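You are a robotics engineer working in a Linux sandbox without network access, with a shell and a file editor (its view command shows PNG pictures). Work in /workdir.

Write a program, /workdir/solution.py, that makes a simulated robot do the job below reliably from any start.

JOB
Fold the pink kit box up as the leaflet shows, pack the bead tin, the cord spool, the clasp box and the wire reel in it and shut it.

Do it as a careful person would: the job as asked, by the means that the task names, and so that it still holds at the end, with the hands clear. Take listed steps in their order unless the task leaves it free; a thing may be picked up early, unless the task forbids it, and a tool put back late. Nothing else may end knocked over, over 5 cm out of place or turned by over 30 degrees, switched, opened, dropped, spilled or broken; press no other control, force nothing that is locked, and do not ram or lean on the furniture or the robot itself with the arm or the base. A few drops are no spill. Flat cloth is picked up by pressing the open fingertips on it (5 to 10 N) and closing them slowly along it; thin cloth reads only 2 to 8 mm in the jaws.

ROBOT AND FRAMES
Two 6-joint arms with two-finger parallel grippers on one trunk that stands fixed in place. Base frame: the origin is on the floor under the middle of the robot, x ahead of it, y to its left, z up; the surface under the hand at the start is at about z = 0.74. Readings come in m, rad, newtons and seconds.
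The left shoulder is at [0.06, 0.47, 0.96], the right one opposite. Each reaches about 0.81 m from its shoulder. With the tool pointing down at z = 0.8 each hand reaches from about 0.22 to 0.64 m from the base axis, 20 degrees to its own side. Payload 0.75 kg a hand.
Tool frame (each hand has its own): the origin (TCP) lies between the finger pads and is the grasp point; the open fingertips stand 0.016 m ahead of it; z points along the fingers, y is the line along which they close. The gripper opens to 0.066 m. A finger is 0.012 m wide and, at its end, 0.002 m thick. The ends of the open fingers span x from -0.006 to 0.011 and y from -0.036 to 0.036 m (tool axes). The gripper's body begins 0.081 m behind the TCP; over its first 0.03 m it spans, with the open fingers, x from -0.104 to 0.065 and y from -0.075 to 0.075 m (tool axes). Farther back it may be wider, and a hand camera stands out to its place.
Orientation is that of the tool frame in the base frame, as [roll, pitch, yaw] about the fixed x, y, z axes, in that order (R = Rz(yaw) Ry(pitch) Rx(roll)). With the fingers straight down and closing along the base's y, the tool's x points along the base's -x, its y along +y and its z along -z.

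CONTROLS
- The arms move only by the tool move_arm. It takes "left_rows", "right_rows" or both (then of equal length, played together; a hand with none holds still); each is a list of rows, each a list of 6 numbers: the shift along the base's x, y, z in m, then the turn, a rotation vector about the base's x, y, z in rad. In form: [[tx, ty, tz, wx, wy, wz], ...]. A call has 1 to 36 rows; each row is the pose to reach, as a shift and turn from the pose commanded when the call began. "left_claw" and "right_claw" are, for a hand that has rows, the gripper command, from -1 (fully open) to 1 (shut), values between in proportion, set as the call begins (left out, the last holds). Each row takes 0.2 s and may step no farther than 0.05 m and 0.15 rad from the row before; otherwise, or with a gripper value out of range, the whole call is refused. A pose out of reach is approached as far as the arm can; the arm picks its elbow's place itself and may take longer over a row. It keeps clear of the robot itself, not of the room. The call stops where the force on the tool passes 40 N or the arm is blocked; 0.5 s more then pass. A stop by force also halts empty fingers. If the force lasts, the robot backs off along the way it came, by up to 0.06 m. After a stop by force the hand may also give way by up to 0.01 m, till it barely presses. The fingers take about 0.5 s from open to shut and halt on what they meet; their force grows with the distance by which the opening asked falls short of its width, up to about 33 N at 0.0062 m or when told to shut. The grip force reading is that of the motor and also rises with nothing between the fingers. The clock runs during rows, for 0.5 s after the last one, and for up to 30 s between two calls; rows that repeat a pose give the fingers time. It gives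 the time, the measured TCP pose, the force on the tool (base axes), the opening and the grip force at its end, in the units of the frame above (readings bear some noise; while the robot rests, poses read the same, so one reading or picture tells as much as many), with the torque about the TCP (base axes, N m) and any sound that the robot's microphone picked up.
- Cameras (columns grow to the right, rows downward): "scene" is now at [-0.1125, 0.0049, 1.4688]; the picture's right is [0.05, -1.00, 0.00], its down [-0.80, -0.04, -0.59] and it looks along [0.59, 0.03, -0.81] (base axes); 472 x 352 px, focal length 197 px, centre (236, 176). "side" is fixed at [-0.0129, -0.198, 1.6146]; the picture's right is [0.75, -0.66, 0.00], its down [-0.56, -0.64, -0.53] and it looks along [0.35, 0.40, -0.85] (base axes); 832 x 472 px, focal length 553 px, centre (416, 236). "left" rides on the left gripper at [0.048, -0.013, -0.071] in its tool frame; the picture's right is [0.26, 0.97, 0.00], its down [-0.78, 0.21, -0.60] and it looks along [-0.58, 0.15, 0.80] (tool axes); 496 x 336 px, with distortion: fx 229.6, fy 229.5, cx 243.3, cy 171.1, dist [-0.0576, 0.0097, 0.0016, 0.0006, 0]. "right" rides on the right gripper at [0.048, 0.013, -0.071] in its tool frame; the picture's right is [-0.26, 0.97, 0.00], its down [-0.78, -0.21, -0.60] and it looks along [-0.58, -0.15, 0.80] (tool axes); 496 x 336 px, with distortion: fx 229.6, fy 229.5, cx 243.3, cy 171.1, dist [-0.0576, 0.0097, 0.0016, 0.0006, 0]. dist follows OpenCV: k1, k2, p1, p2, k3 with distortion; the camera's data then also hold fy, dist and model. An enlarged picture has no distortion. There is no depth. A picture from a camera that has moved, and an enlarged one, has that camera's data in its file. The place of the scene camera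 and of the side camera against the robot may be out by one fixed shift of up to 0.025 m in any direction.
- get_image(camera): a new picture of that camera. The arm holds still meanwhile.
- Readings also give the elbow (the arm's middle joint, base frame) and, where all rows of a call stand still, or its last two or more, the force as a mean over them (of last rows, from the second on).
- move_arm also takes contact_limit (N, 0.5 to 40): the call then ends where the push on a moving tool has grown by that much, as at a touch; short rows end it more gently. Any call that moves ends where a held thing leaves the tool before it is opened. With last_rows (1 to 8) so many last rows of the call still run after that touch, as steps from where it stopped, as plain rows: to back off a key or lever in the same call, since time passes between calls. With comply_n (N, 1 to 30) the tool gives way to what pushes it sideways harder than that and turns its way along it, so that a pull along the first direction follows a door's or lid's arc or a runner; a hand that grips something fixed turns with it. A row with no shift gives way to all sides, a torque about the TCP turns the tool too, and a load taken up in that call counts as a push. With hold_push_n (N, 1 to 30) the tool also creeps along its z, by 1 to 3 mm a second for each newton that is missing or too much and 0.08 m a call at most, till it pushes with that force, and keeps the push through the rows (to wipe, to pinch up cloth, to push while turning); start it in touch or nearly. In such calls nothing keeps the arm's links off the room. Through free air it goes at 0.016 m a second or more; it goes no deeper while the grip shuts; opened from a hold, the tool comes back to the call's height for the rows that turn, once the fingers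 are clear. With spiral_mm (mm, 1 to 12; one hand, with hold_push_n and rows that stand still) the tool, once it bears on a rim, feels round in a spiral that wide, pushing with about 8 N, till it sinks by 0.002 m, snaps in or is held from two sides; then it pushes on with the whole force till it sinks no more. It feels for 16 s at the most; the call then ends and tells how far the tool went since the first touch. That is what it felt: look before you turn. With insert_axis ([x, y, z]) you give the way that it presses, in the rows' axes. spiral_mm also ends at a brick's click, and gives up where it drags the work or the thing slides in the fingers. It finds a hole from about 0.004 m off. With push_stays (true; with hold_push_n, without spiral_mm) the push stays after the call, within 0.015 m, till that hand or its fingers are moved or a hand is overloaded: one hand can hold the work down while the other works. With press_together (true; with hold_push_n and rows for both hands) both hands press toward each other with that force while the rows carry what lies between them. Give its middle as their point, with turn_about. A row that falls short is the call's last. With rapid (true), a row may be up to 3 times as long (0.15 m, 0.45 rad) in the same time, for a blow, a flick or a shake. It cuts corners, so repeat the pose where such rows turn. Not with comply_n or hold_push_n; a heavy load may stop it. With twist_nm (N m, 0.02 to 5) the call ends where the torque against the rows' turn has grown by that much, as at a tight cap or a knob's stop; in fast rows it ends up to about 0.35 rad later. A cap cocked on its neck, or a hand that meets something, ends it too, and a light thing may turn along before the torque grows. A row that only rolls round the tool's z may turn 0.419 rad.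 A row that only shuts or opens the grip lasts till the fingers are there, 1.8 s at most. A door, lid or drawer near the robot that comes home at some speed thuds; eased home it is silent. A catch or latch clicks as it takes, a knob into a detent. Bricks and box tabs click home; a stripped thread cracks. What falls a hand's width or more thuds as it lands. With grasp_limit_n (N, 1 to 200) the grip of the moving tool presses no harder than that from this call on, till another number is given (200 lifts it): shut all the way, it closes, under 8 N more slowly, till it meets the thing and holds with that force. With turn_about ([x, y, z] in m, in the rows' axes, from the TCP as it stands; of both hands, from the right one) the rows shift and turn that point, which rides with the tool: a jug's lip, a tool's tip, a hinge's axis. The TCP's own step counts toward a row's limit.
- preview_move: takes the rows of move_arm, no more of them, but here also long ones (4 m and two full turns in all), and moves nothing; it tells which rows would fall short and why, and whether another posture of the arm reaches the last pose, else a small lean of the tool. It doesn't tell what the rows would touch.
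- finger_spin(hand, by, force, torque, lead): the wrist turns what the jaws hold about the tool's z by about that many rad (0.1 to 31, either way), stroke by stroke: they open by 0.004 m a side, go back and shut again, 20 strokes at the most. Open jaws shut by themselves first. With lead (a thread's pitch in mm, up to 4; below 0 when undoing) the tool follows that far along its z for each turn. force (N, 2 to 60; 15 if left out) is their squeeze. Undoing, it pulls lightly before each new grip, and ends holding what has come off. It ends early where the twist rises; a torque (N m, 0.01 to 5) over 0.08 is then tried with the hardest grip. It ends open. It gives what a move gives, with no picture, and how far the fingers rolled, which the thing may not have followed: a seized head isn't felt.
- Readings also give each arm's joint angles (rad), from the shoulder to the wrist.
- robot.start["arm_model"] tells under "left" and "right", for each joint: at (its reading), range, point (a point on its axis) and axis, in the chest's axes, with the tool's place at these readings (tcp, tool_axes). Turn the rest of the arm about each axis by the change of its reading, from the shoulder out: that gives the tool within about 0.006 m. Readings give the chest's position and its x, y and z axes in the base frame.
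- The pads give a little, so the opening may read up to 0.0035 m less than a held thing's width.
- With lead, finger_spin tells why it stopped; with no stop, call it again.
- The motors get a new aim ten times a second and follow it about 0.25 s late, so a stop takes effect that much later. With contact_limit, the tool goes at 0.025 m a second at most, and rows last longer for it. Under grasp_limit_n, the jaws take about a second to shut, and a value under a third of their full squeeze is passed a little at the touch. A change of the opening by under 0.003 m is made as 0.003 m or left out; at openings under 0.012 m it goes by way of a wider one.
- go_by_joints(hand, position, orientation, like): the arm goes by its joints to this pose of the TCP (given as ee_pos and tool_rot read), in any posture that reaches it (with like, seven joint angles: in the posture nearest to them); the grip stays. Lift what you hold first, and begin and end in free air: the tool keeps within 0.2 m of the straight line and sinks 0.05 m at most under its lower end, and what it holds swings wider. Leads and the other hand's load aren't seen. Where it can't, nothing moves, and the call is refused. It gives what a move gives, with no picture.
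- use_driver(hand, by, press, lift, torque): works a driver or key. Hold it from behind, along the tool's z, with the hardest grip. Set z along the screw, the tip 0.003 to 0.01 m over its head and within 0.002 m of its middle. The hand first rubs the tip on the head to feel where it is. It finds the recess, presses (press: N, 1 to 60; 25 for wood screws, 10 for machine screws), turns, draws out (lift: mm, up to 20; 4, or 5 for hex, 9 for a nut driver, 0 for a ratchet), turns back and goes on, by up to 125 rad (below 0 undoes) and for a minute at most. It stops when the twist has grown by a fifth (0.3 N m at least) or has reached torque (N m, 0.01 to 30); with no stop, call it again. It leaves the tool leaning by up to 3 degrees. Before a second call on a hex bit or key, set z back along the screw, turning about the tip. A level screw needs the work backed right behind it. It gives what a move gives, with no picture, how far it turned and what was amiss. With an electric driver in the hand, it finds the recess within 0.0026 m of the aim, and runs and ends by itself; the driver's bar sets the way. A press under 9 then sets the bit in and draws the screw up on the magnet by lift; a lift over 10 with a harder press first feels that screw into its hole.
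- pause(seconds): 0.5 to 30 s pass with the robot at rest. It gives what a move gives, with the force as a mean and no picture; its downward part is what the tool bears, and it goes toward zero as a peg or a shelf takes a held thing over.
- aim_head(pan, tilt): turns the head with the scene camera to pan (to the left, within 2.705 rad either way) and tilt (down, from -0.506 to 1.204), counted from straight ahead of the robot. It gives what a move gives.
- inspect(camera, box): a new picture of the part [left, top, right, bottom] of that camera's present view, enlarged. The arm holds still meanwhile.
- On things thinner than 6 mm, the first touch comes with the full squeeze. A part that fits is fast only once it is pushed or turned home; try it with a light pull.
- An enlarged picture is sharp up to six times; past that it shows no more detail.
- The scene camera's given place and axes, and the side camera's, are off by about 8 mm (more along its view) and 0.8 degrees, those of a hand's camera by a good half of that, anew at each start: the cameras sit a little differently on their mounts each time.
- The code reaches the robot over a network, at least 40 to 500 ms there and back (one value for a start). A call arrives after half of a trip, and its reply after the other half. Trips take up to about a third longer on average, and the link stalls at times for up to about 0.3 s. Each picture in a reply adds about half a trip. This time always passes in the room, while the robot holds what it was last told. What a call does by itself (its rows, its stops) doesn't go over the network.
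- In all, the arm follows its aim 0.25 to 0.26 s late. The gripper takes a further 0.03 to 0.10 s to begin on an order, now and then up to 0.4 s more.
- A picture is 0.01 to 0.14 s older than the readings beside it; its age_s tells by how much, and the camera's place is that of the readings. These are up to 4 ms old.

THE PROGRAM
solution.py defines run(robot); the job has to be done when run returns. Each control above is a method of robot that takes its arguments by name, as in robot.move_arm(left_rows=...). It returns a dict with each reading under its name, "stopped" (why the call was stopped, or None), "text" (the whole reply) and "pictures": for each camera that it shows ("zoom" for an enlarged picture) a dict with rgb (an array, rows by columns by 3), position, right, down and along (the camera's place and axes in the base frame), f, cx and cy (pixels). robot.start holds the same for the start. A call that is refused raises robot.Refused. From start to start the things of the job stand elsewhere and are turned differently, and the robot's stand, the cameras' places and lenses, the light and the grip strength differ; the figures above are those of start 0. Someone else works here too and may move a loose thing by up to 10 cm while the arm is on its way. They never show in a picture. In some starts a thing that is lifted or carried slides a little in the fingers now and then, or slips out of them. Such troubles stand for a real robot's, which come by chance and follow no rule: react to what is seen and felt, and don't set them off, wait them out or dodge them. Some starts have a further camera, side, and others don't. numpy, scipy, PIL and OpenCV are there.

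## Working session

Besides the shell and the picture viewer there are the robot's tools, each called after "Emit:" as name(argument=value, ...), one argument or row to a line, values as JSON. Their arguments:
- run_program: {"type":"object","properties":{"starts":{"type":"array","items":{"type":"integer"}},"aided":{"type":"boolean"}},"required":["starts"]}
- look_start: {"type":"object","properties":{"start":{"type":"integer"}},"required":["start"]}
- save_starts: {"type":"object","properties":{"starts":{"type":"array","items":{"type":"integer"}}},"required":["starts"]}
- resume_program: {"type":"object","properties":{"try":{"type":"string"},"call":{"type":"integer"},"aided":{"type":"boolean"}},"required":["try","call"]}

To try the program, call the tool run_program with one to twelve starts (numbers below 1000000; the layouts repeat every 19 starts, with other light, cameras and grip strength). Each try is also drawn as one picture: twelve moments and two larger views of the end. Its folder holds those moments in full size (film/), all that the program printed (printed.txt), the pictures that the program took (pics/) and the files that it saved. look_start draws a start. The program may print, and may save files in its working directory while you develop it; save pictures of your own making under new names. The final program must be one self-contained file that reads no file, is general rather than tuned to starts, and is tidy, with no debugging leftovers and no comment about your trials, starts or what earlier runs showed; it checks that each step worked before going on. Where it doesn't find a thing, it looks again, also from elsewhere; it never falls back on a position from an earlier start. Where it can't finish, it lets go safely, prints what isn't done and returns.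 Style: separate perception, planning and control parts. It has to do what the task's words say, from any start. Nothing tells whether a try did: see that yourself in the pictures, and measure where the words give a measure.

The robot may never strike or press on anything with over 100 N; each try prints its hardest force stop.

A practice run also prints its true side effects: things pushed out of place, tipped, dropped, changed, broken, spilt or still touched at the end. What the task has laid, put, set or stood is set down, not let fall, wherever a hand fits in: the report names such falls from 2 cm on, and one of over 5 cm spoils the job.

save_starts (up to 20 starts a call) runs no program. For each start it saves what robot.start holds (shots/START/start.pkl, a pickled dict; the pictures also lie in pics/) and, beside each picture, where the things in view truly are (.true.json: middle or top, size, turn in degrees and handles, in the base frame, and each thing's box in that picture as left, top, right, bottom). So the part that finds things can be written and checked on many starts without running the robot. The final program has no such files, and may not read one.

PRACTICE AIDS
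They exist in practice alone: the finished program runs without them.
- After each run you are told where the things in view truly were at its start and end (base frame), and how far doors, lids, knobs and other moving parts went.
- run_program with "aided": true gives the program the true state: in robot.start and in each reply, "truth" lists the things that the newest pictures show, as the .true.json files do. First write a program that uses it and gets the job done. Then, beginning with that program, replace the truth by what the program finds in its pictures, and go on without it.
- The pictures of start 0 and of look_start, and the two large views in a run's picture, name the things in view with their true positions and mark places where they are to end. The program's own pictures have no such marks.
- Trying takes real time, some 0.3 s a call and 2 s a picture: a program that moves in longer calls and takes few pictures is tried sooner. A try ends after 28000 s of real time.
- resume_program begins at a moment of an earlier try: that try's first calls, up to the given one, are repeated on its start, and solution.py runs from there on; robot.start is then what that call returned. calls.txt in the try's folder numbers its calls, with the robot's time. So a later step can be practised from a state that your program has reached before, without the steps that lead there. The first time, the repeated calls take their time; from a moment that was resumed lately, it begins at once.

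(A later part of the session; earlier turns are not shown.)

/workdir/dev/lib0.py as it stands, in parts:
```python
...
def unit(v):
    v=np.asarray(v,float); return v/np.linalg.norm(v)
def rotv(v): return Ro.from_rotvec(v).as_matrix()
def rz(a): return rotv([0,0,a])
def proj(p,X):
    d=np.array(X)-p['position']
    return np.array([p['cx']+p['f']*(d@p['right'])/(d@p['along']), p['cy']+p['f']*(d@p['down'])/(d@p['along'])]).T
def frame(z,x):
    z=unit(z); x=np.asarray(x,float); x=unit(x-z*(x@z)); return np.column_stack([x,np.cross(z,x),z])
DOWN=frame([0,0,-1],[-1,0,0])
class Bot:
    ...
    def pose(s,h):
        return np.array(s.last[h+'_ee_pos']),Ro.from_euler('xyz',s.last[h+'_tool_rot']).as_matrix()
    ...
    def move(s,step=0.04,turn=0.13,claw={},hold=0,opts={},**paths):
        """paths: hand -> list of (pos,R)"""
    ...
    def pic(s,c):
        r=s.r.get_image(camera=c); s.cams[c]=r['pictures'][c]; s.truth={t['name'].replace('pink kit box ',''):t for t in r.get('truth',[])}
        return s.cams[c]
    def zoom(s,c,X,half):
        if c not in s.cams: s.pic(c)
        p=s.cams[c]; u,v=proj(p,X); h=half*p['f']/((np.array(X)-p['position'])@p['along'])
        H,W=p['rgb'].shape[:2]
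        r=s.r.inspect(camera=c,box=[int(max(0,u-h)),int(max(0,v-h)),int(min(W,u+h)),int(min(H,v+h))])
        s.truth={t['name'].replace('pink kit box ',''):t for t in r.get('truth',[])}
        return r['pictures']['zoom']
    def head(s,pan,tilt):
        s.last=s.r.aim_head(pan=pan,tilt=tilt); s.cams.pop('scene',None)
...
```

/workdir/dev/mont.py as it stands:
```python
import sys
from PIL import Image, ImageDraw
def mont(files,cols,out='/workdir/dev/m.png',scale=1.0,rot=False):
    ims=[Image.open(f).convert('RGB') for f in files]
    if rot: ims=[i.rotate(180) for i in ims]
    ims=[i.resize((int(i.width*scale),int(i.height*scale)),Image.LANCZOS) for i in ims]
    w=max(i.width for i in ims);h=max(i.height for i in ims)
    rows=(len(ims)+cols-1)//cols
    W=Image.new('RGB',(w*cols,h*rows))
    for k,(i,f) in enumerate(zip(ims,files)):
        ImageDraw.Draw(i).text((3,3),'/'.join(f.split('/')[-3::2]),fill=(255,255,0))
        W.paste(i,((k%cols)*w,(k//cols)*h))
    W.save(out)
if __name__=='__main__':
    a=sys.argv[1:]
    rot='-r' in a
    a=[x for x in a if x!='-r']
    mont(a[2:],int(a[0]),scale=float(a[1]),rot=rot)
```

Emit:
run_program(
  starts=[4],
  aided=true,
)

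```text
start 4: the program ran to its end; ended at 25 s after 19 calls; force stops 0; side effects: none; picture: runs/004_start4/film.png
truly, at the start (base frame, m): pink kit box middle [0.353, -0.049, 0.741], turned -80.0 degrees; bead tin middle [0.499, -0.306, 0.759], turned -88.0 degrees; pink kit box inside top [0.354, -0.048, 0.743], turned -80.0 degrees; cord spool middle [0.495, -0.226, 0.759], turned -88.0 degrees; clasp box middle [0.415, -0.229, 0.759], turned -88.0 degrees; wire reel middle [0.419, -0.309, 0.758], turned -88.0 degrees; goods board middle [0.457, -0.268, 0.745], turned -88.0 degrees; pink kit box left front ear middle [0.237, 0.043, 0.741], turned to -0.0 degrees (shut 90.0, open 0.0); pink kit box left side middle [0.333, 0.06, 0.741], turned to 0.0 degrees (shut 90.0, open 0.0); pink kit box front wall middle [0.259, -0.065, 0.741], turned to -0.0 degrees (shut 90.0, open 0.0); pink kit box wall top middle [0.232, -0.07, 0.741], turned to -0.0 degrees (shut 90.0, open 0.0); pink kit box inner wall middle [0.206, -0.075, 0.741], turned to -0.0 degrees (shut 90.0, open 0.0); pink kit box left back ear middle [0.426, 0.076, 0.741], turned to 0.0 degrees (shut 90.0, open 0.0); pink kit box back wall middle [0.446, -0.032, 0.741], turned to -0.0 degrees (shut 90.0, open 0.0); pink kit box right front ear middle [0.276, -0.174, 0.741], turned to -0.0 degrees (shut 90.0, open 0.0); pink kit box right side middle [0.372, -0.157, 0.741], turned to 0.0 degrees (shut 90.0, open 0.0)
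truly, at the end (base frame, m): pink kit box middle [0.353, -0.049, 0.741], turned -80.0 degrees; bead tin middle [0.499, -0.306, 0.759], turned -88.0 degrees; pink kit box inside top [0.354, -0.048, 0.743], turned -80.0 degrees; cord spool middle [0.495, -0.226, 0.759], turned -88.0 degrees; clasp box middle [0.415, -0.229, 0.759], turned -88.0 degrees; wire reel middle [0.419, -0.309, 0.758], turned -88.0 degrees; pink kit box left side middle [0.333, 0.06, 0.741], turned to 0.0 degrees (shut 90.0, open 0.0); pink kit box front wall middle [0.259, -0.065, 0.741], turned to -0.0 degrees (shut 90.0, open 0.0); pink kit box back wall middle [0.446, -0.032, 0.741], turned to -0.0 degrees (shut 90.0, open 0.0); pink kit box left front ear middle [0.237, 0.043, 0.741], turned to -0.0 degrees (shut 90.0, open 0.0); pink kit box left back ear middle [0.426, 0.076, 0.741], turned to 0.0 degrees (shut 90.0, open 0.0); pink kit box wall top middle [0.232, -0.07, 0.741], turned to -0.0 degrees (shut 90.0, open 0.0); pink kit box inner wall middle [0.206, -0.075, 0.741], turned to -0.0 degrees (shut 90.0, open 0.0); pink kit box right side middle [0.372, -0.157, 0.741], turned to 0.0 degrees (shut 90.0, open 0.0); pink kit box right front ear middle [0.276, -0.174, 0.741], turned to -0.0 degrees (shut 90.0, open 0.0); pink kit box right back ear middle [0.465, -0.14, 0.741], turned to 0.0 degrees (shut 90.0, open 0.0)
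truly, parts that move: pink kit box left front ear turns from 90 (shut) to 0 (open) degrees: -0 at the start, -0 to -0 on the way, -0 at the end; pink kit box left side turns from 90 (shut) to 0 (open) degrees: 0 at the start, 0 to 0 on the way, 0 at the end; pink kit box front wall turns from 90 (shut) to 0 (open) degrees: -0 at the start, -0 to -0 on the way, -0 at the end; pink kit box wall top turns from 90 (shut) to 0 (open) degrees: -0 at the start, -0 to -0 on the way, -0 at the end; pink kit box inner wall turns from 90 (shut) to 0 (open) degrees: -0 at the start, -0 to -0 on the way, -0 at the end; pink kit box left back ear turns from 90 (shut) to 0 (open) degrees: 0 at the start, 0 to 0 on the way, 0 at the end; pink kit box back wall turns from 90 (shut) to 0 (open) degrees: -0 at the start, -0 to -0 on the way, -0 at the end; pink kit box right front ear turns from 90 (shut) to 0 (open) degrees: -0 at the start, -0 to -0 on the way, -0 at the end
<class 'list'> {'name': 'pink kit box', 'centre': [0.353, -0.049, 0.741], 'size': [0.173, 0.143, 0.003], 'yaw': -80.0, 'tilt': 0, 'foot_top_z': [0.74, 0.743]}
   >> left hand out of reach, approached as far as the arm can: row 14 (row 14: the arm can't take that pose from this posture; short by 0.005 m and 0.122 rad)
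[0.342  0.0041 1.0244] [0.3152 0.6724 0.6581] [1.028, 0.131, 0.0, 1.892, -0.091, 0.037, -0.129] 0.066
[0.342  0.0046 1.0241] [0.3146 0.6728 0.66  ] [1.026, 0.131, 0.0, 1.894, -0.068, 0.037, -0.152] 0.0
[0.3413 0.007  1.0275] [ 0.6691  0.6759 -0.2909] [0.698, 0.494, 0.0, 1.325, 1.115, 1.318, -0.089] 0.0
[0.347  0.0068 1.0209] [0.6862 0.6904 0.2598] [0.829, 0.264, 0.0, 1.583, 0.812, 0.775, -0.466] 0.0
```

```bash
cd /workdir; python3 dev/mont.py 4 1 $(ls runs/004_start4/pics/*zoom.png) $(ls runs/004_start4/pics/*left.png | tail -4)
```

```text
(no output)
```

View /workdir/dev/m.png

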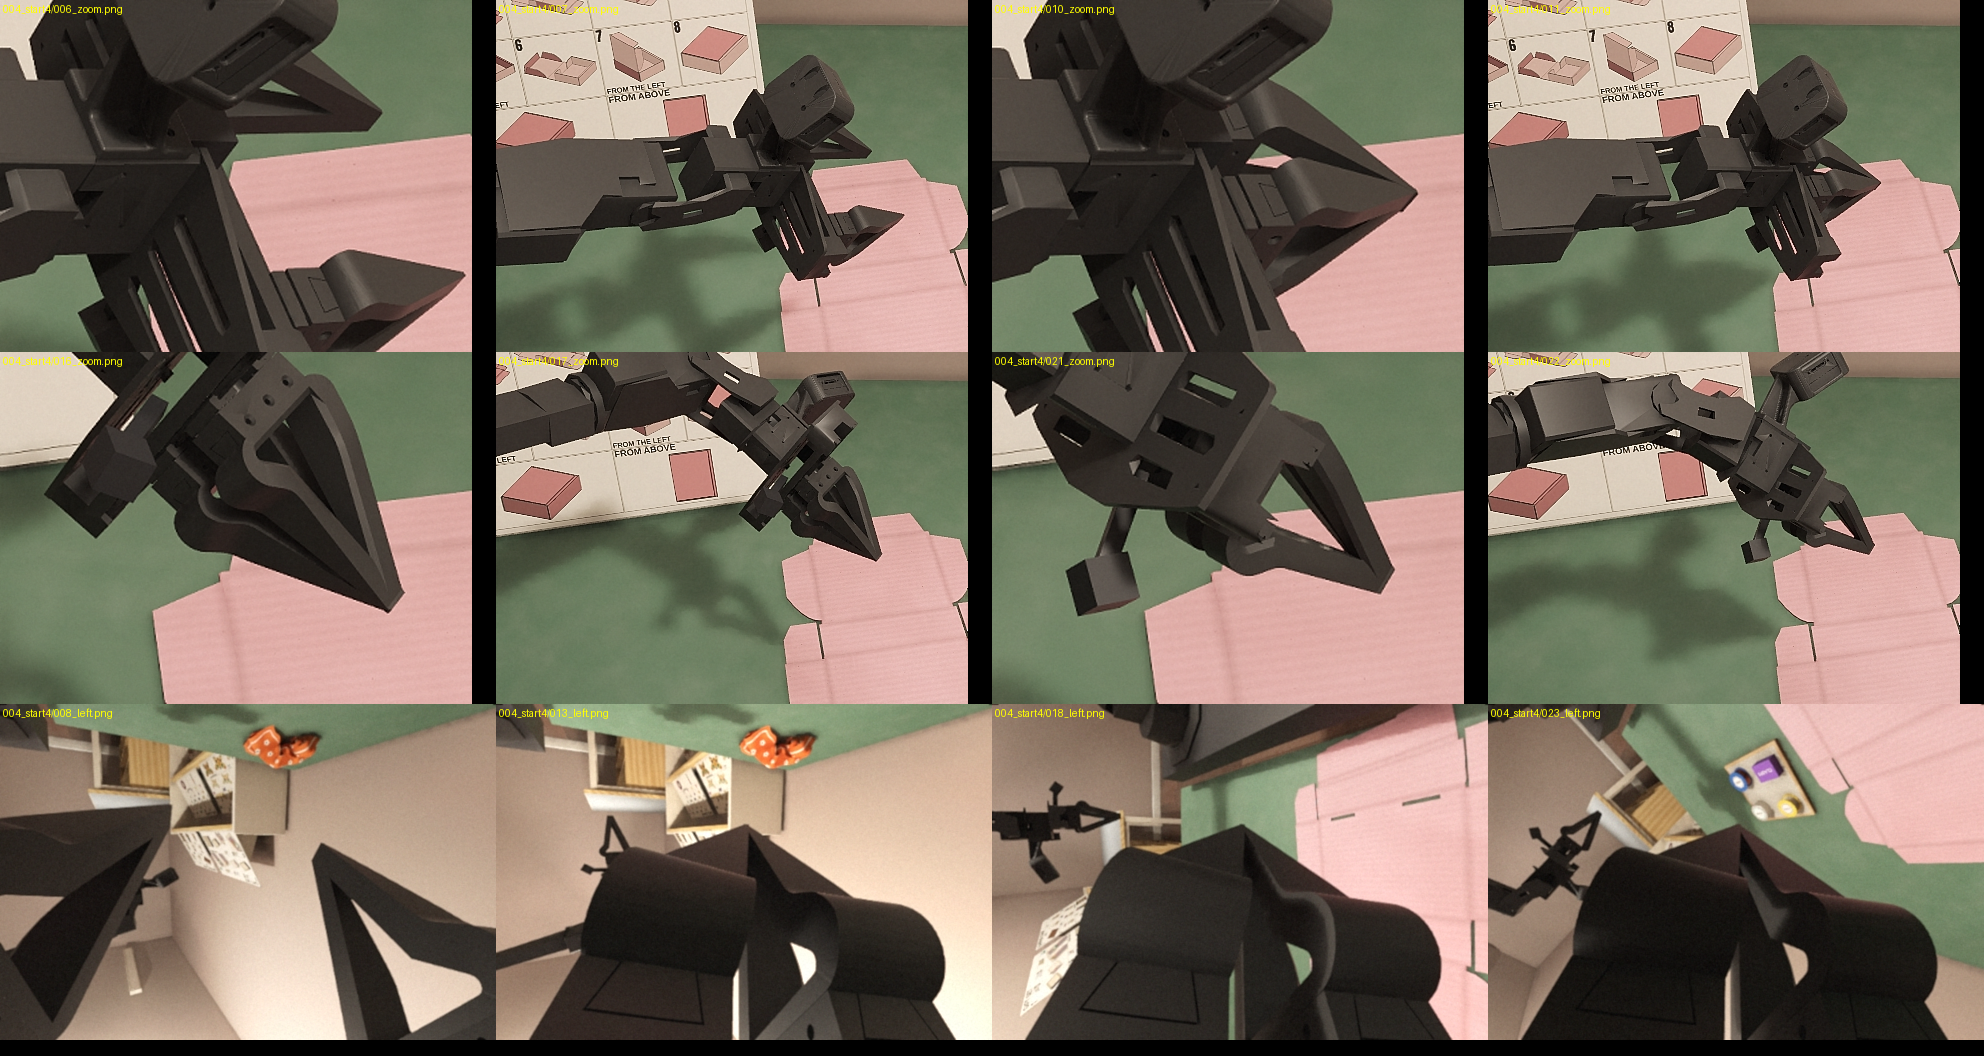

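```bash
cd /workdir; cat > dev/e1.py <<'E'
def run(robot):
    b=Bot(robot)
    b.head(0.0,0.9)
    cam=b.pic('scene')['position']
    P=np.array([0.33,-0.03,0.88]); v=unit(P-cam)
    log=[]
    b.move(right=([0.3,-0.45,1.0],DOWN),left=([0.3,0.40,1.0],DOWN))
    flat=[b.zoom('scene',[x,y,0.743],0.075) for x,y in((0.25,-0.14),(0.25,0.02),(0.42,-0.12),(0.42,0.05),(0.58,-0.08),(0.56,0.07))]+[b.zoom('scene',[0.38,-0.04,0.743],0.2)]
    z=np.array([0,-1.,0])
    for x,cl in ((v,-1),(v,1),(np.cross(v,z),1)):
        R=frame(z,x)
        b.last=robot.go_by_joints(hand='left',position=list(P),orientation=list(Ro.from_matrix(R).as_euler('xyz')))
        b.cmd['left']=(P,R)
        b.move(left=(P,R),claw={'left':cl},hold=3)
        p,Rm=b.pose('left')
        print(p,Ro.from_matrix(Rm@R.T).as_rotvec(),b.last['left_joint angles'],b.last['left_finger_gap'])
        log.append((p,Rm,b.zoom('scene',p-0.03*z,0.06),b.zoom('scene',p-0.1*z,0.15),b.pic('left')))
    pickle.dump((flat,log),open('log.pkl','wb'))
E
cat dev/lib0.py dev/e1.py > solution.py
```

```text
(no output)
```

Emit:
run_program(
  starts=[4],
)

```text
start 4: the program ran to its end; ended at 31 s after 25 calls; force stops 0; side effects: none; picture: runs/005_start4/film.png
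truly, at the start (base frame, m): pink kit box middle [0.353, -0.049, 0.741], turned -80.0 degrees; bead tin middle [0.499, -0.306, 0.759], turned -88.0 degrees; pink kit box inside top [0.354, -0.048, 0.743], turned -80.0 degrees; cord spool middle [0.495, -0.226, 0.759], turned -88.0 degrees; clasp box middle [0.415, -0.229, 0.759], turned -88.0 degrees; wire reel middle [0.419, -0.309, 0.758], turned -88.0 degrees; goods board middle [0.457, -0.268, 0.745], turned -88.0 degrees; pink kit box left front ear middle [0.237, 0.043, 0.741], turned to -0.0 degrees (shut 90.0, open 0.0); pink kit box left side middle [0.333, 0.06, 0.741], turned to 0.0 degrees (shut 90.0, open 0.0); pink kit box front wall middle [0.259, -0.065, 0.741], turned to -0.0 degrees (shut 90.0, open 0.0); pink kit box wall top middle [0.232, -0.07, 0.741], turned to -0.0 degrees (shut 90.0, open 0.0); pink kit box inner wall middle [0.206, -0.075, 0.741], turned to -0.0 degrees (shut 90.0, open 0.0); pink kit box left back ear middle [0.426, 0.076, 0.741], turned to 0.0 degrees (shut 90.0, open 0.0); pink kit box back wall middle [0.446, -0.032, 0.741], turned to -0.0 degrees (shut 90.0, open 0.0); pink kit box right front ear middle [0.276, -0.174, 0.741], turned to -0.0 degrees (shut 90.0, open 0.0); pink kit box right side middle [0.372, -0.157, 0.741], turned to 0.0 degrees (shut 90.0, open 0.0)
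truly, at the end (base frame, m): pink kit box middle [0.353, -0.049, 0.741], turned -80.0 degrees; bead tin middle [0.499, -0.306, 0.759], turned -88.0 degrees; pink kit box inside top [0.354, -0.048, 0.743], turned -80.0 degrees; cord spool middle [0.495, -0.226, 0.759], turned -88.0 degrees; clasp box middle [0.415, -0.229, 0.759], turned -88.0 degrees; wire reel middle [0.419, -0.309, 0.758], turned -88.0 degrees; pink kit box front wall middle [0.259, -0.065, 0.741], turned to -0.0 degrees (shut 90.0, open 0.0); pink kit box wall top middle [0.232, -0.07, 0.741], turned to -0.0 degrees (shut 90.0, open 0.0); pink kit box left side middle [0.333, 0.06, 0.741], turned to 0.0 degrees (shut 90.0, open 0.0); pink kit box left front ear middle [0.237, 0.043, 0.741], turned to -0.0 degrees (shut 90.0, open 0.0); pink kit box inner wall middle [0.206, -0.075, 0.741], turned to -0.0 degrees (shut 90.0, open 0.0); pink kit box back wall middle [0.446, -0.032, 0.741], turned to -0.0 degrees (shut 90.0, open 0.0); pink kit box right side middle [0.372, -0.157, 0.741], turned to 0.0 degrees (shut 90.0, open 0.0); pink kit box right front ear middle [0.276, -0.174, 0.741], turned to -0.0 degrees (shut 90.0, open 0.0); pink kit box left back ear middle [0.426, 0.076, 0.741], turned to 0.0 degrees (shut 90.0, open 0.0); pink kit box right back ear middle [0.465, -0.14, 0.741], turned to 0.0 degrees (shut 90.0, open 0.0)
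truly, parts that move: pink kit box left front ear turns from 90 (shut) to 0 (open) degrees: -0 at the start, -0 to -0 on the way, -0 at the end; pink kit box left side turns from 90 (shut) to 0 (open) degrees: 0 at the start, 0 to 0 on the way, 0 at the end; pink kit box front wall turns from 90 (shut) to 0 (open) degrees: -0 at the start, -0 to -0 on the way, -0 at the end; pink kit box wall top turns from 90 (shut) to 0 (open) degrees: -0 at the start, -0 to -0 on the way, -0 at the end; pink kit box inner wall turns from 90 (shut) to 0 (open) degrees: -0 at the start, -0 to -0 on the way, -0 at the end; pink kit box left back ear turns from 90 (shut) to 0 (open) degrees: 0 at the start, 0 to 0 on the way, 0 at the end; pink kit box back wall turns from 90 (shut) to 0 (open) degrees: -0 at the start, -0 to -0 on the way, -0 at the end; pink kit box right front ear turns from 90 (shut) to 0 (open) degrees: -0 at the start, -0 to -0 on the way, -0 at the end
[ 0.3291 -0.0257  0.8708] [0.0215 0.0019 0.0009] [0.834, 0.764, 0.0, 1.855, 2.327, 1.171, 2.876] 0.066
[ 0.3295 -0.0266  0.8708] [0.0213 0.0089 0.0018] [0.834, 0.764, 0.0, 1.854, 2.328, 1.169, 2.882] 0.0
[ 0.3291 -0.0271  0.8709] [0.0172 0.0173 0.0019] [0.836, 0.768, 0.0, 1.852, 2.328, 1.175, -1.822] 0.0
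```

```bash
cd /workdir; ls runs/005_start4; cat > dev/v1.py <<'E'
import pickle,numpy as np,cv2,sys
sys.path.insert(0,'dev')
from lib0 import *
flat,log=pickle.load(open('runs/005_start4/log.pkl','rb'))
outs=[]
for k,(p,R,z1,z2,h) in enumerate(log):
    ax=R[:,1] if k<2 else R[:,0]
    col=[]
    for z,lo,hi,half,sc,g in((z1,-90,40,55,5,10),(z2,-230,30,110,2.5,20)):
        a,b=np.meshgrid(np.arange(lo,hi,1/sc),np.arange(-half,half,1/sc))
        X=p+a[...,None]*R[:,2]/1000+b[...,None]*ax/1000
        uv=proj(z,X.reshape(-1,3)).reshape(*a.shape,2).astype(np.float32)
        im=cv2.remap((255*(z['rgb']/255)**0.6).astype(np.uint8),uv[...,0],uv[...,1],cv2.INTER_CUBIC)
        o=im.copy()
        for t in range(-240,241,g):
            cv2.line(o,(int((t-lo)*sc),0),(int((t-lo)*sc),999),(255,255,0) if t else (255,0,0),1);cv2.line(o,(0,int((t+half)*sc)),(999,int((t+half)*sc)),(255,255,0) if t else (255,0,0),1)
        col.append(cv2.addWeighted(im,.7,o,.3,0))
    outs.append(np.vstack(col))
cv2.imwrite('dev/m.png',np.hstack(outs)[...,::-1])
E
python3 dev/v1.py
```

```text
calls.txt
film
film.png
log.pkl
pics
printed.txt
solution.py
```

View /workdir/dev/m.png

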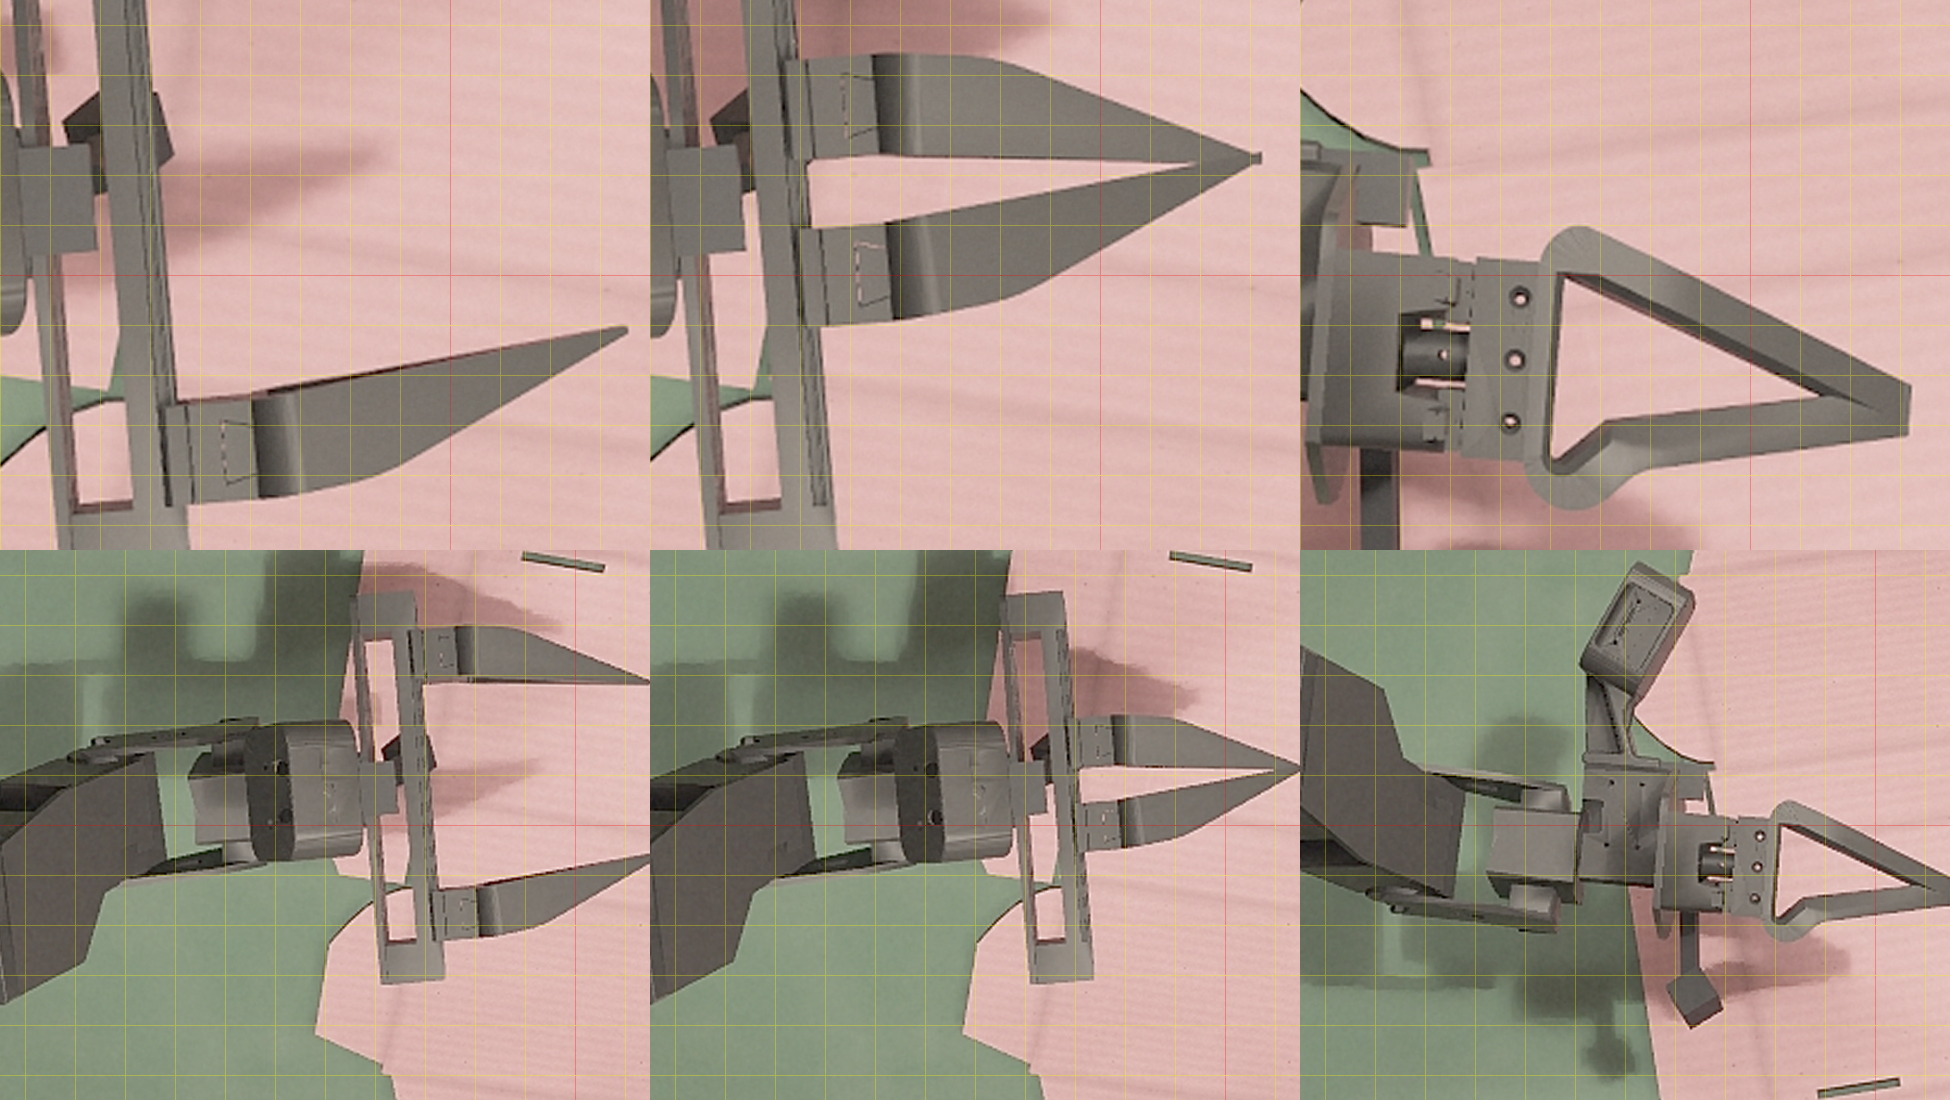

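```bash
cd /workdir; cat > dev/v2.py <<'E'
import pickle,numpy as np,cv2,sys,json
sys.path.insert(0,'dev')
from lib0 import *
def load(f):
    d=json.load(open(f+'.json')); d={k:(np.array(v) if isinstance(v,list) else v) for k,v in d.items()}; d['rgb']=cv2.imread(f+'.png')[...,::-1].copy(); return d
zs=[load(f'runs/003_start6/pics/0{k}_zoom') for k in(12,13,14)]
R=rz(np.radians(20.6));c=np.array([0.392,0.145,0.743])
sc=3.6
a,b=np.meshgrid(np.arange(-210,320,1/sc),np.arange(170,-170,-1/sc))
X=c+(a[...,None]*R[:,0]+b[...,None]*R[:,1])/1000
acc=np.zeros(a.shape+(3,),np.uint8)
for z in (zs[1],zs[0],zs[2]):
    uv=proj(z,X.reshape(-1,3)).reshape(*a.shape,2).astype(np.float32)
    im=cv2.remap(z['rgb'],uv[...,0],uv[...,1],cv2.INTER_CUBIC)
    m=(uv[...,0]>2)&(uv[...,1]>2)&(uv[...,0]<829)&(uv[...,1]<469)
    acc[m]=im[m]
o=acc.copy()
for t in range(-400,401,10):
    cv2.line(o,(int((t+210)*sc),0),(int((t+210)*sc),2999),(255,255,0) if t%50 else (0,0,255),1);cv2.line(o,(0,int((170-t)*sc)),(2999,int((170-t)*sc)),(255,255,0) if t%50 else (0,0,255),1)
cv2.imwrite('dev/m.png',cv2.addWeighted(acc,.75,o,.25,0)[...,::-1])
E
python3 dev/v2.py
```

```text
(no output)
```

View /workdir/dev/m.png

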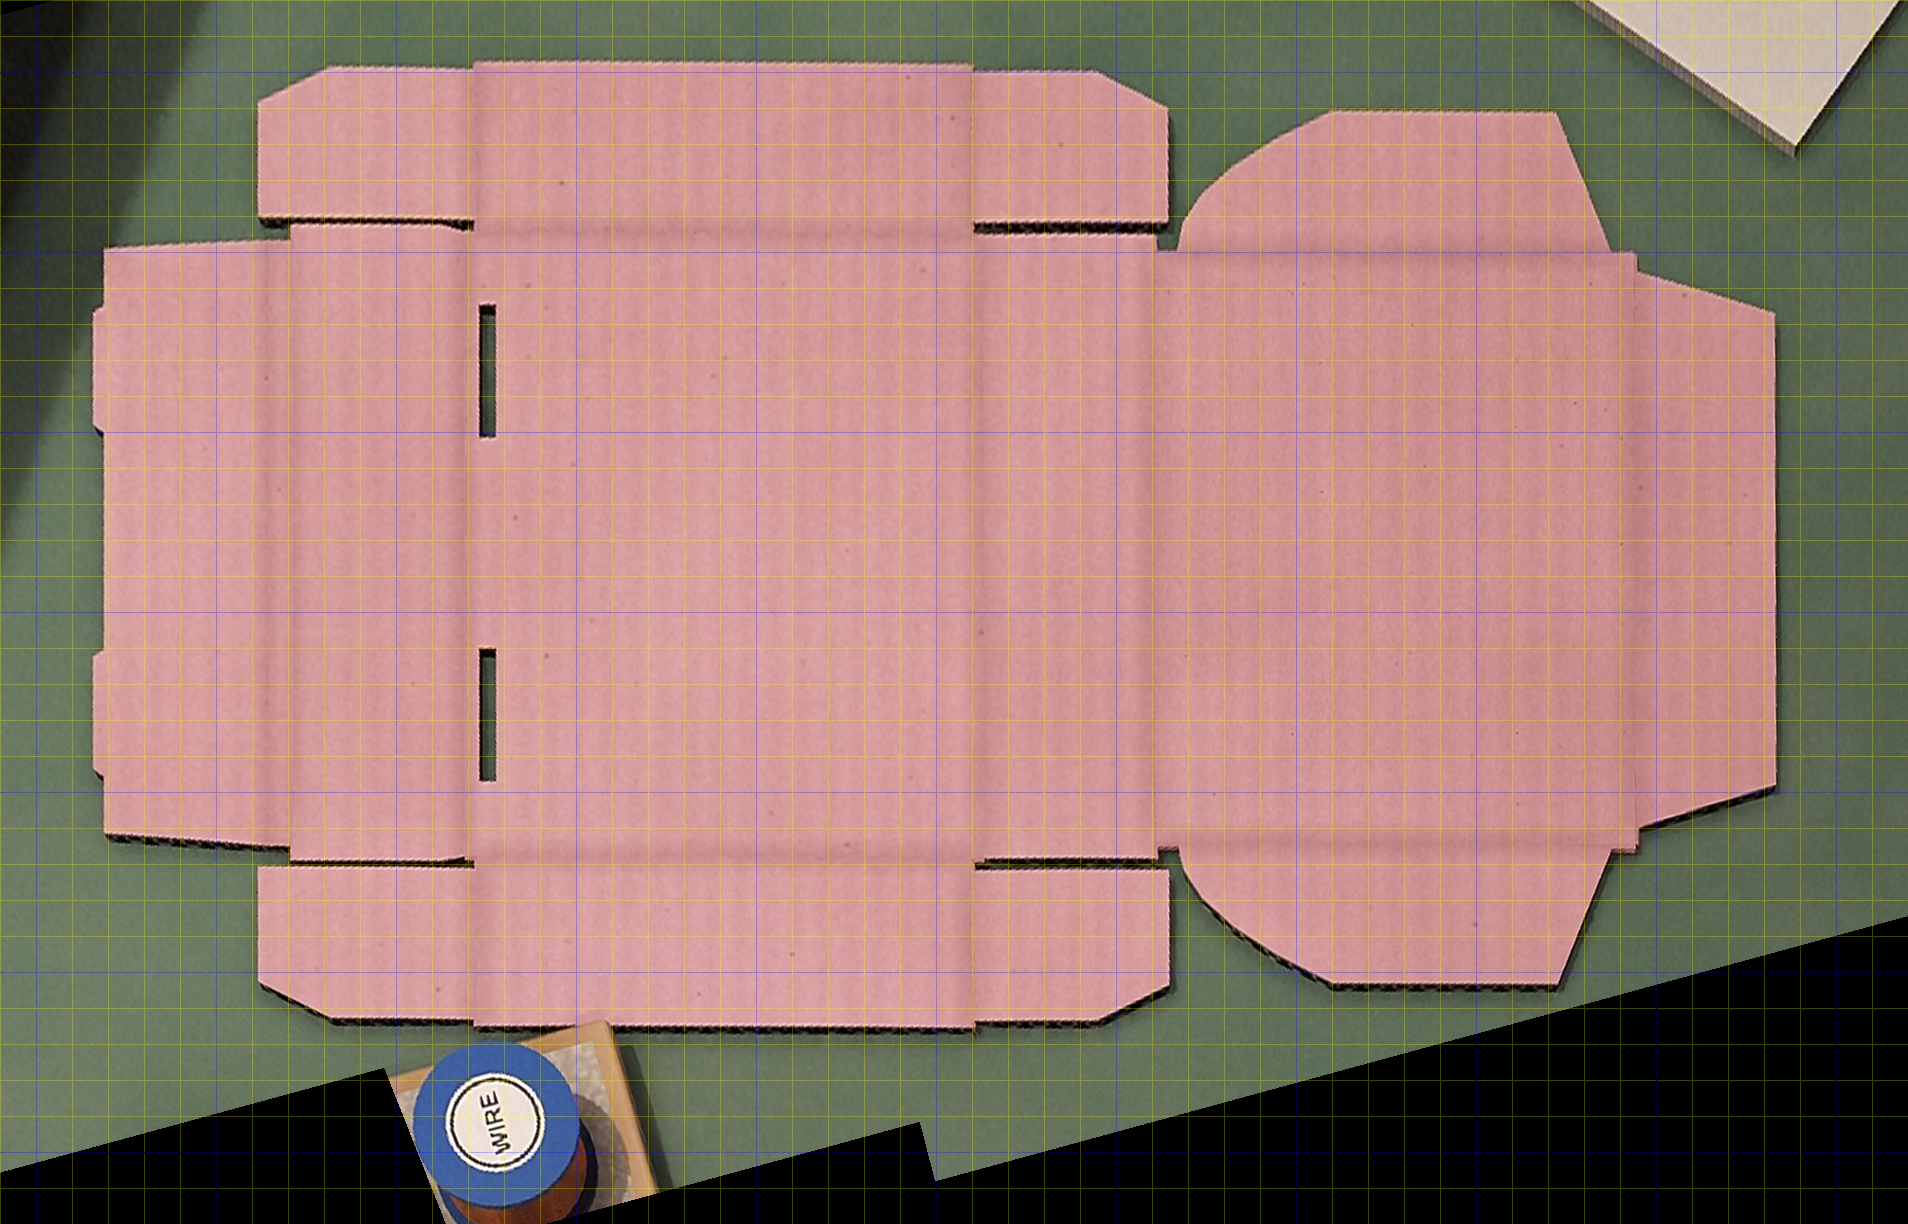

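```bash
cd /workdir
cat >> dev/lib0.py <<'E'
def rx(a): return rotv([a,0,0])
def ry(a): return rotv([0,a,0])
SH={'left':np.array([0.06,0.47,0.96]),'right':np.array([0.06,-0.47,0.96])}
SG={'left':np.array([-1,1,1,-1,1,-1]),'right':np.ones(6)}
L1,A1,L2,L3=0.30585,0.1960,0.30,0.1997
T0=np.array([[0,0,1.],[0,1,0],[-1,0,0]])
def chain(h,q):
    """q in right-arm convention; returns joint points, axes, tcp, R"""
    R=rz(q[0]); p=SH[h]; P=[p,p]; A=[np.array([0,0,1.]),R[:,1]]
    R=R@ry(q[1]); p=p+R@np.array([L1*np.sin(A1),0,L1*np.cos(A1)]); P.append(p);A.append(R[:,1])
    R=R@ry(q[2]-np.pi/2); p=p+R[:,0]*L2; P+=[p,p,p]; A.append(R[:,0])
    R=R@rx(q[3]); A.append(R[:,1]); R=R@ry(q[4]); A.append(R[:,0]); R=R@rx(q[5])
    return np.array(P),np.array(A),p+L3*R[:,0],R@T0
def fk(h,q): return chain(h,q)[2:]
def ik(h,p,R):
    w=np.array(p)-L3*R[:,2]-SH[h]; d=np.linalg.norm(w)
    if d>L1+L2-0.001: return None
    q0=np.arctan2(w[1],w[0]); a=np.arctan2(np.hypot(w[0],w[1]),w[2])
    b=np.arccos((L1*L1+d*d-L2*L2)/(2*L1*d)); c=np.arccos((L1*L1+L2*L2-d*d)/(2*L1*L2))
    q1=a-b-A1; q2=np.pi-c+A1
    M=(rz(q0)@ry(q1+q2-np.pi/2)).T@R@T0.T
    return np.array([q0,q1,q2,np.arctan2(M[1,0],-M[2,0]),np.arccos(np.clip(M[0,0],-1,1)),np.arctan2(M[0,1],M[0,2])])
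def joints(d,h): return np.delete(np.array(d[h+'_joint angles']),2)*SG[h]
def jpath(h,a,b):
    qa,qb=ik(h,*a),ik(h,*b); n=int(np.ceil(max(np.abs(qb-qa).max()/0.1,np.linalg.norm(np.array(b[0])-a[0])/0.035)))+1
    return [(np.array(a[0])+(np.array(b[0])-a[0])*k/n,fk(h,qa+(qb-qa)*k/n)[1]) for k in range(1,n+1)]
E
python3 - <<'E'
import sys,pickle
sys.path.insert(0,'/workdir/dev')
from lib0 import *
for s in (0,3):
    d=pickle.load(open(f'/workdir/shots/{s}/start.pkl','rb'))
    for h in('left','right'):
        q=joints(d,h);p,R=fk(h,q);Rm=Ro.from_euler('xyz',d[h+'_tool_rot']).as_matrix()
        print(p-d[h+'_ee_pos'],Ro.from_matrix(R@Rm.T).as_rotvec(),ik(h,d[h+'_ee_pos'],Rm)-q)
print(fk('left',np.array([0.836, 0.768, 1.852, 2.328, 1.175, -1.822])*SG['left']))
E
cat > dev/e2.py <<'E'
def run(robot):
    b=Bot(robot); rng=np.random.default_rng(1)
    t=[t for t in robot.start['truth'] if t['name']=='pink kit box'][0]
    c=np.array(t['centre']); Rb=rz(np.radians(t['yaw']+90))
    b.head(0.1,0.95)
    park={'left':([0.3,0.42,1.0],DOWN),'right':([0.3,-0.42,1.0],DOWN)}
    b.move(**park)
    flat=[b.zoom('scene',c+Rb@[0.06,0,0],0.2),b.zoom('scene',c+Rb@[-0.03,0,0],0.125),b.zoom('scene',c+Rb@[0.17,0,0],0.125)]
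    log=[]
    for h in('left','right'):
        n=0
        while n<36:
            p=c+Rb@[rng.uniform(-0.08,0.14),rng.uniform(-0.14,0.14),rng.uniform(0.07,0.15)]
            az=np.arctan2(*(p-SH[h])[1::-1])
            R=rz(az)@rotv([rng.uniform(-.6,.6),rng.uniform(-0.9,0.3),0])@rz(rng.uniform(-2.2,2.2))@DOWN
            q=ik(h,p,R)
            if q is None or q[2]<0.6 or not 0.45<q[4]<2.1 or abs(q[3])>1.4 or abs(q[5])>2.7 or (p-0.12*R[:,2])[0]<0.29: continue
            v=R@[-0.35,0,0.93]; cp=p+R@[0.048,0,-0.071]
            if v[2]>-0.5: continue
            hit=Rb.T@(cp+v*(0.743-cp[2])/v[2]-c)
            if not(-0.12<hit[0]<0.2 and abs(hit[1])<0.12): continue
            n+=1
            b.move(hold=2,**{h:jpath(h,b.cmd[h],(p,R))},turn=0.149,step=0.049)
            last={k:v for k,v in b.last.items() if k not in('pictures','truth')}
            log.append(dict(h=h,cmd=(p,R),last=last,hand=b.pic(h),scene=b.zoom('scene',p,0.12)))
        b.move(**{h:jpath(h,b.cmd[h],(np.array(park[h][0]),DOWN))})
    pickle.dump((t,flat,log),open('log.pkl','wb'))
E
cat dev/lib0.py dev/e2.py > solution.py
```

```text
[-0.0001 -0.0006  0.0007] [-0.0022 -0.0004 -0.0008] [ 0.0005  0.0009  0.0013  0.0018 -0.0009 -0.0008]
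[-0.     -0.0001 -0.0002] [ 0.0001  0.0003 -0.0007] [ 0.0003  0.0003 -0.0011 -0.0003  0.0007 -0.0004]
[-0.0007 -0.0004 -0.0003] [-0.0001  0.0027 -0.0023] [ 0.0007 -0.0007  0.0001  0.0022 -0.0009 -0.0015]
[ 0.0004 -0.0003  0.0001] [-0.0007 -0.001   0.0003] [ 0.0006 -0.0002  0.0005  0.0012  0.      0.0009]
(array([ 0.3286, -0.027 ,  0.8706]), array([[-0.8128,  0.5825, -0.0003],
       [ 0.011 ,  0.0148, -0.9998],
       [-0.5824, -0.8127, -0.0185]]))
```

Emit:
run_program(
  starts=[4,12],
  aided=true,
)

```text
start 4: the program ran to its end; ended at 488 s after 229 calls; force stops 0; side effects: none; picture: runs/006_start4/film.png
truly, at the start (base frame, m): pink kit box middle [0.353, -0.049, 0.741], turned -80.0 degrees; bead tin middle [0.499, -0.306, 0.759], turned -88.0 degrees; pink kit box inside top [0.354, -0.048, 0.743], turned -80.0 degrees; cord spool middle [0.495, -0.226, 0.759], turned -88.0 degrees; clasp box middle [0.415, -0.229, 0.759], turned -88.0 degrees; wire reel middle [0.419, -0.309, 0.758], turned -88.0 degrees; goods board middle [0.457, -0.268, 0.745], turned -88.0 degrees; pink kit box left front ear middle [0.237, 0.043, 0.741], turned to -0.0 degrees (shut 90.0, open 0.0); pink kit box left side middle [0.333, 0.06, 0.741], turned to 0.0 degrees (shut 90.0, open 0.0); pink kit box front wall middle [0.259, -0.065, 0.741], turned to -0.0 degrees (shut 90.0, open 0.0); pink kit box wall top middle [0.232, -0.07, 0.741], turned to -0.0 degrees (shut 90.0, open 0.0); pink kit box inner wall middle [0.206, -0.075, 0.741], turned to -0.0 degrees (shut 90.0, open 0.0); pink kit box left back ear middle [0.426, 0.076, 0.741], turned to 0.0 degrees (shut 90.0, open 0.0); pink kit box back wall middle [0.446, -0.032, 0.741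], turned to -0.0 degrees (shut 90.0, open 0.0); pink kit box right front ear middle [0.276, -0.174, 0.741], turned to -0.0 degrees (shut 90.0, open 0.0); pink kit box right side middle [0.372, -0.157, 0.741], turned to 0.0 degrees (shut 90.0, open 0.0)
truly, at the end (base frame, m): pink kit box middle [0.353, -0.049, 0.741], turned -80.0 degrees; bead tin middle [0.499, -0.306, 0.759], turned -88.0 degrees; pink kit box inside top [0.354, -0.048, 0.743], turned -80.0 degrees; cord spool middle [0.495, -0.226, 0.759], turned -88.0 degrees; clasp box middle [0.415, -0.229, 0.759], turned -88.0 degrees; wire reel middle [0.419, -0.309, 0.758], turned -88.0 degrees; goods board middle [0.457, -0.268, 0.745], turned -88.0 degrees; pink kit box right front ear middle [0.276, -0.174, 0.741], turned to -0.0 degrees (shut 90.0, open 0.0); pink kit box right side middle [0.372, -0.157, 0.741], turned to 0.0 degrees (shut 90.0, open 0.0); pink kit box right back ear middle [0.465, -0.14, 0.741], turned to 0.0 degrees (shut 90.0, open 0.0); pink kit box wall top middle [0.232, -0.07, 0.741], turned to -0.0 degrees (shut 90.0, open 0.0); pink kit box front wall middle [0.259, -0.065, 0.741], turned to -0.0 degrees (shut 90.0, open 0.0); pink kit box inner wall middle [0.206, -0.075, 0.741], turned to -0.0 degrees (shut 90.0, open 0.0)
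truly, parts that move: pink kit box left front ear turns from 90 (shut) to 0 (open) degrees: -0 at the start, -0 to -0 on the way, -0 at the end; pink kit box left side turns from 90 (shut) to 0 (open) degrees: 0 at the start, 0 to 0 on the way, 0 at the end; pink kit box front wall turns from 90 (shut) to 0 (open) degrees: -0 at the start, -0 to -0 on the way, -0 at the end; pink kit box wall top turns from 90 (shut) to 0 (open) degrees: -0 at the start, -0 to -0 on the way, -0 at the end; pink kit box inner wall turns from 90 (shut) to 0 (open) degrees: -0 at the start, -0 to -0 on the way, -0 at the end; pink kit box left back ear turns from 90 (shut) to 0 (open) degrees: 0 at the start, 0 to 0 on the way, 0 at the end; pink kit box back wall turns from 90 (shut) to 0 (open) degrees: -0 at the start, -0 to -0 on the way, -0 at the end; pink kit box right front ear turns from 90 (shut) to 0 (open) degrees: -0 at the start, -0 to -0 on the way, -0 at the end

start 12: the program ran to its end; ended at 382 s after 229 calls; force stops 0; side effects: none; picture: runs/006_start12/film.png
truly, at the start (base frame, m): pink kit box middle [0.344, 0.076, 0.741], turned -74.0 degrees; bead tin middle [0.42, -0.151, 0.759], turned 10.0 degrees; pink kit box inside top [0.345, 0.076, 0.743], turned -74.0 degrees; cord spool middle [0.341, -0.165, 0.759], turned 10.0 degrees; clasp box middle [0.354, -0.244, 0.759], turned 10.0 degrees; wire reel middle [0.433, -0.23, 0.758], turned 10.0 degrees; pink kit box back wall middle [0.435, 0.102, 0.741], turned to -0.0 degrees (shut 90.0, open 0.0); pink kit box front wall middle [0.252, 0.05, 0.741], turned to -0.0 degrees (shut 90.0, open 0.0); pink kit box right side middle [0.374, -0.03, 0.741], turned to 0.0 degrees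 (shut 90.0, open 0.0); pink kit box left side middle [0.313, 0.182, 0.741], turned to 0.0 degrees (shut 90.0, open 0.0); pink kit box wall top middle [0.226, 0.042, 0.741], turned to -0.0 degrees (shut 90.0, open 0.0); pink kit box right back ear middle [0.465, -0.004, 0.741], turned to 0.0 degrees (shut 90.0, open 0.0); goods board middle [0.387, -0.198, 0.745], turned 10.0 degrees; pink kit box right front ear middle [0.28, -0.057, 0.741], turned to -0.0 degrees (shut 90.0, open 0.0); pink kit box left back ear middle [0.404, 0.208, 0.741], turned to 0.0 degrees (shut 90.0, open 0.0); pink kit box inner wall middle [0.201, 0.035, 0.741], turned to 0.0 degrees (shut 90.0, open 0.0)
truly, at the end (base frame, m): pink kit box middle [0.344, 0.076, 0.741], turned -74.0 degrees; bead tin middle [0.42, -0.151, 0.759], turned 10.0 degrees; pink kit box inside top [0.345, 0.076, 0.743], turned -74.0 degrees; cord spool middle [0.341, -0.165, 0.759], turned 10.0 degrees; clasp box middle [0.354, -0.244, 0.759], turned 10.0 degrees; wire reel middle [0.433, -0.23, 0.758], turned 10.0 degrees; kit box leaflet middle [0.502, 0.527, 0.873], turned -88.0 degrees; goods board middle [0.387, -0.198, 0.745], turned 10.0 degrees; pink kit box left back ear middle [0.404, 0.208, 0.741], turned to 0.0 degrees (shut 90.0, open 0.0); pink kit box left side middle [0.313, 0.182, 0.741], turned to 0.0 degrees (shut 90.0, open 0.0); pink kit box left front ear middle [0.22, 0.155, 0.741], turned to -0.0 degrees (shut 90.0, open 0.0); pink kit box left lid wing middle [0.497, 0.224, 0.741], turned to 0.0 degrees (shut 90.0, open 0.0); pink kit box back wall middle [0.435, 0.102, 0.741], turned to -0.0 degrees (shut 90.0, open 0.0); pink kit box right front ear middle [0.28, -0.057, 0.741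], turned to -0.0 degrees (shut 90.0, open 0.0)
truly, parts that move: pink kit box back wall turns from 90 (shut) to 0 (open) degrees: -0 at the start, -0 to -0 on the way, -0 at the end; pink kit box front wall turns from 90 (shut) to 0 (open) degrees: -0 at the start, -0 to -0 on the way, -0 at the end; pink kit box right side turns from 90 (shut) to 0 (open) degrees: 0 at the start, 0 to 0 on the way, 0 at the end; pink kit box left side turns from 90 (shut) to 0 (open) degrees: 0 at the start, 0 to 0 on the way, 0 at the end; pink kit box wall top turns from 90 (shut) to 0 (open) degrees: -0 at the start, -0 to -0 on the way, -0 at the end; pink kit box right back ear turns from 90 (shut) to 0 (open) degrees: 0 at the start, 0 to 0 on the way, 0 at the end; pink kit box right front ear turns from 90 (shut) to 0 (open) degrees: -0 at the start, -0 to -0 on the way, -0 at the end; pink kit box left back ear turns from 90 (shut) to 0 (open) degrees: 0 at the start, 0 to 0 on the way, 0 at the end
```

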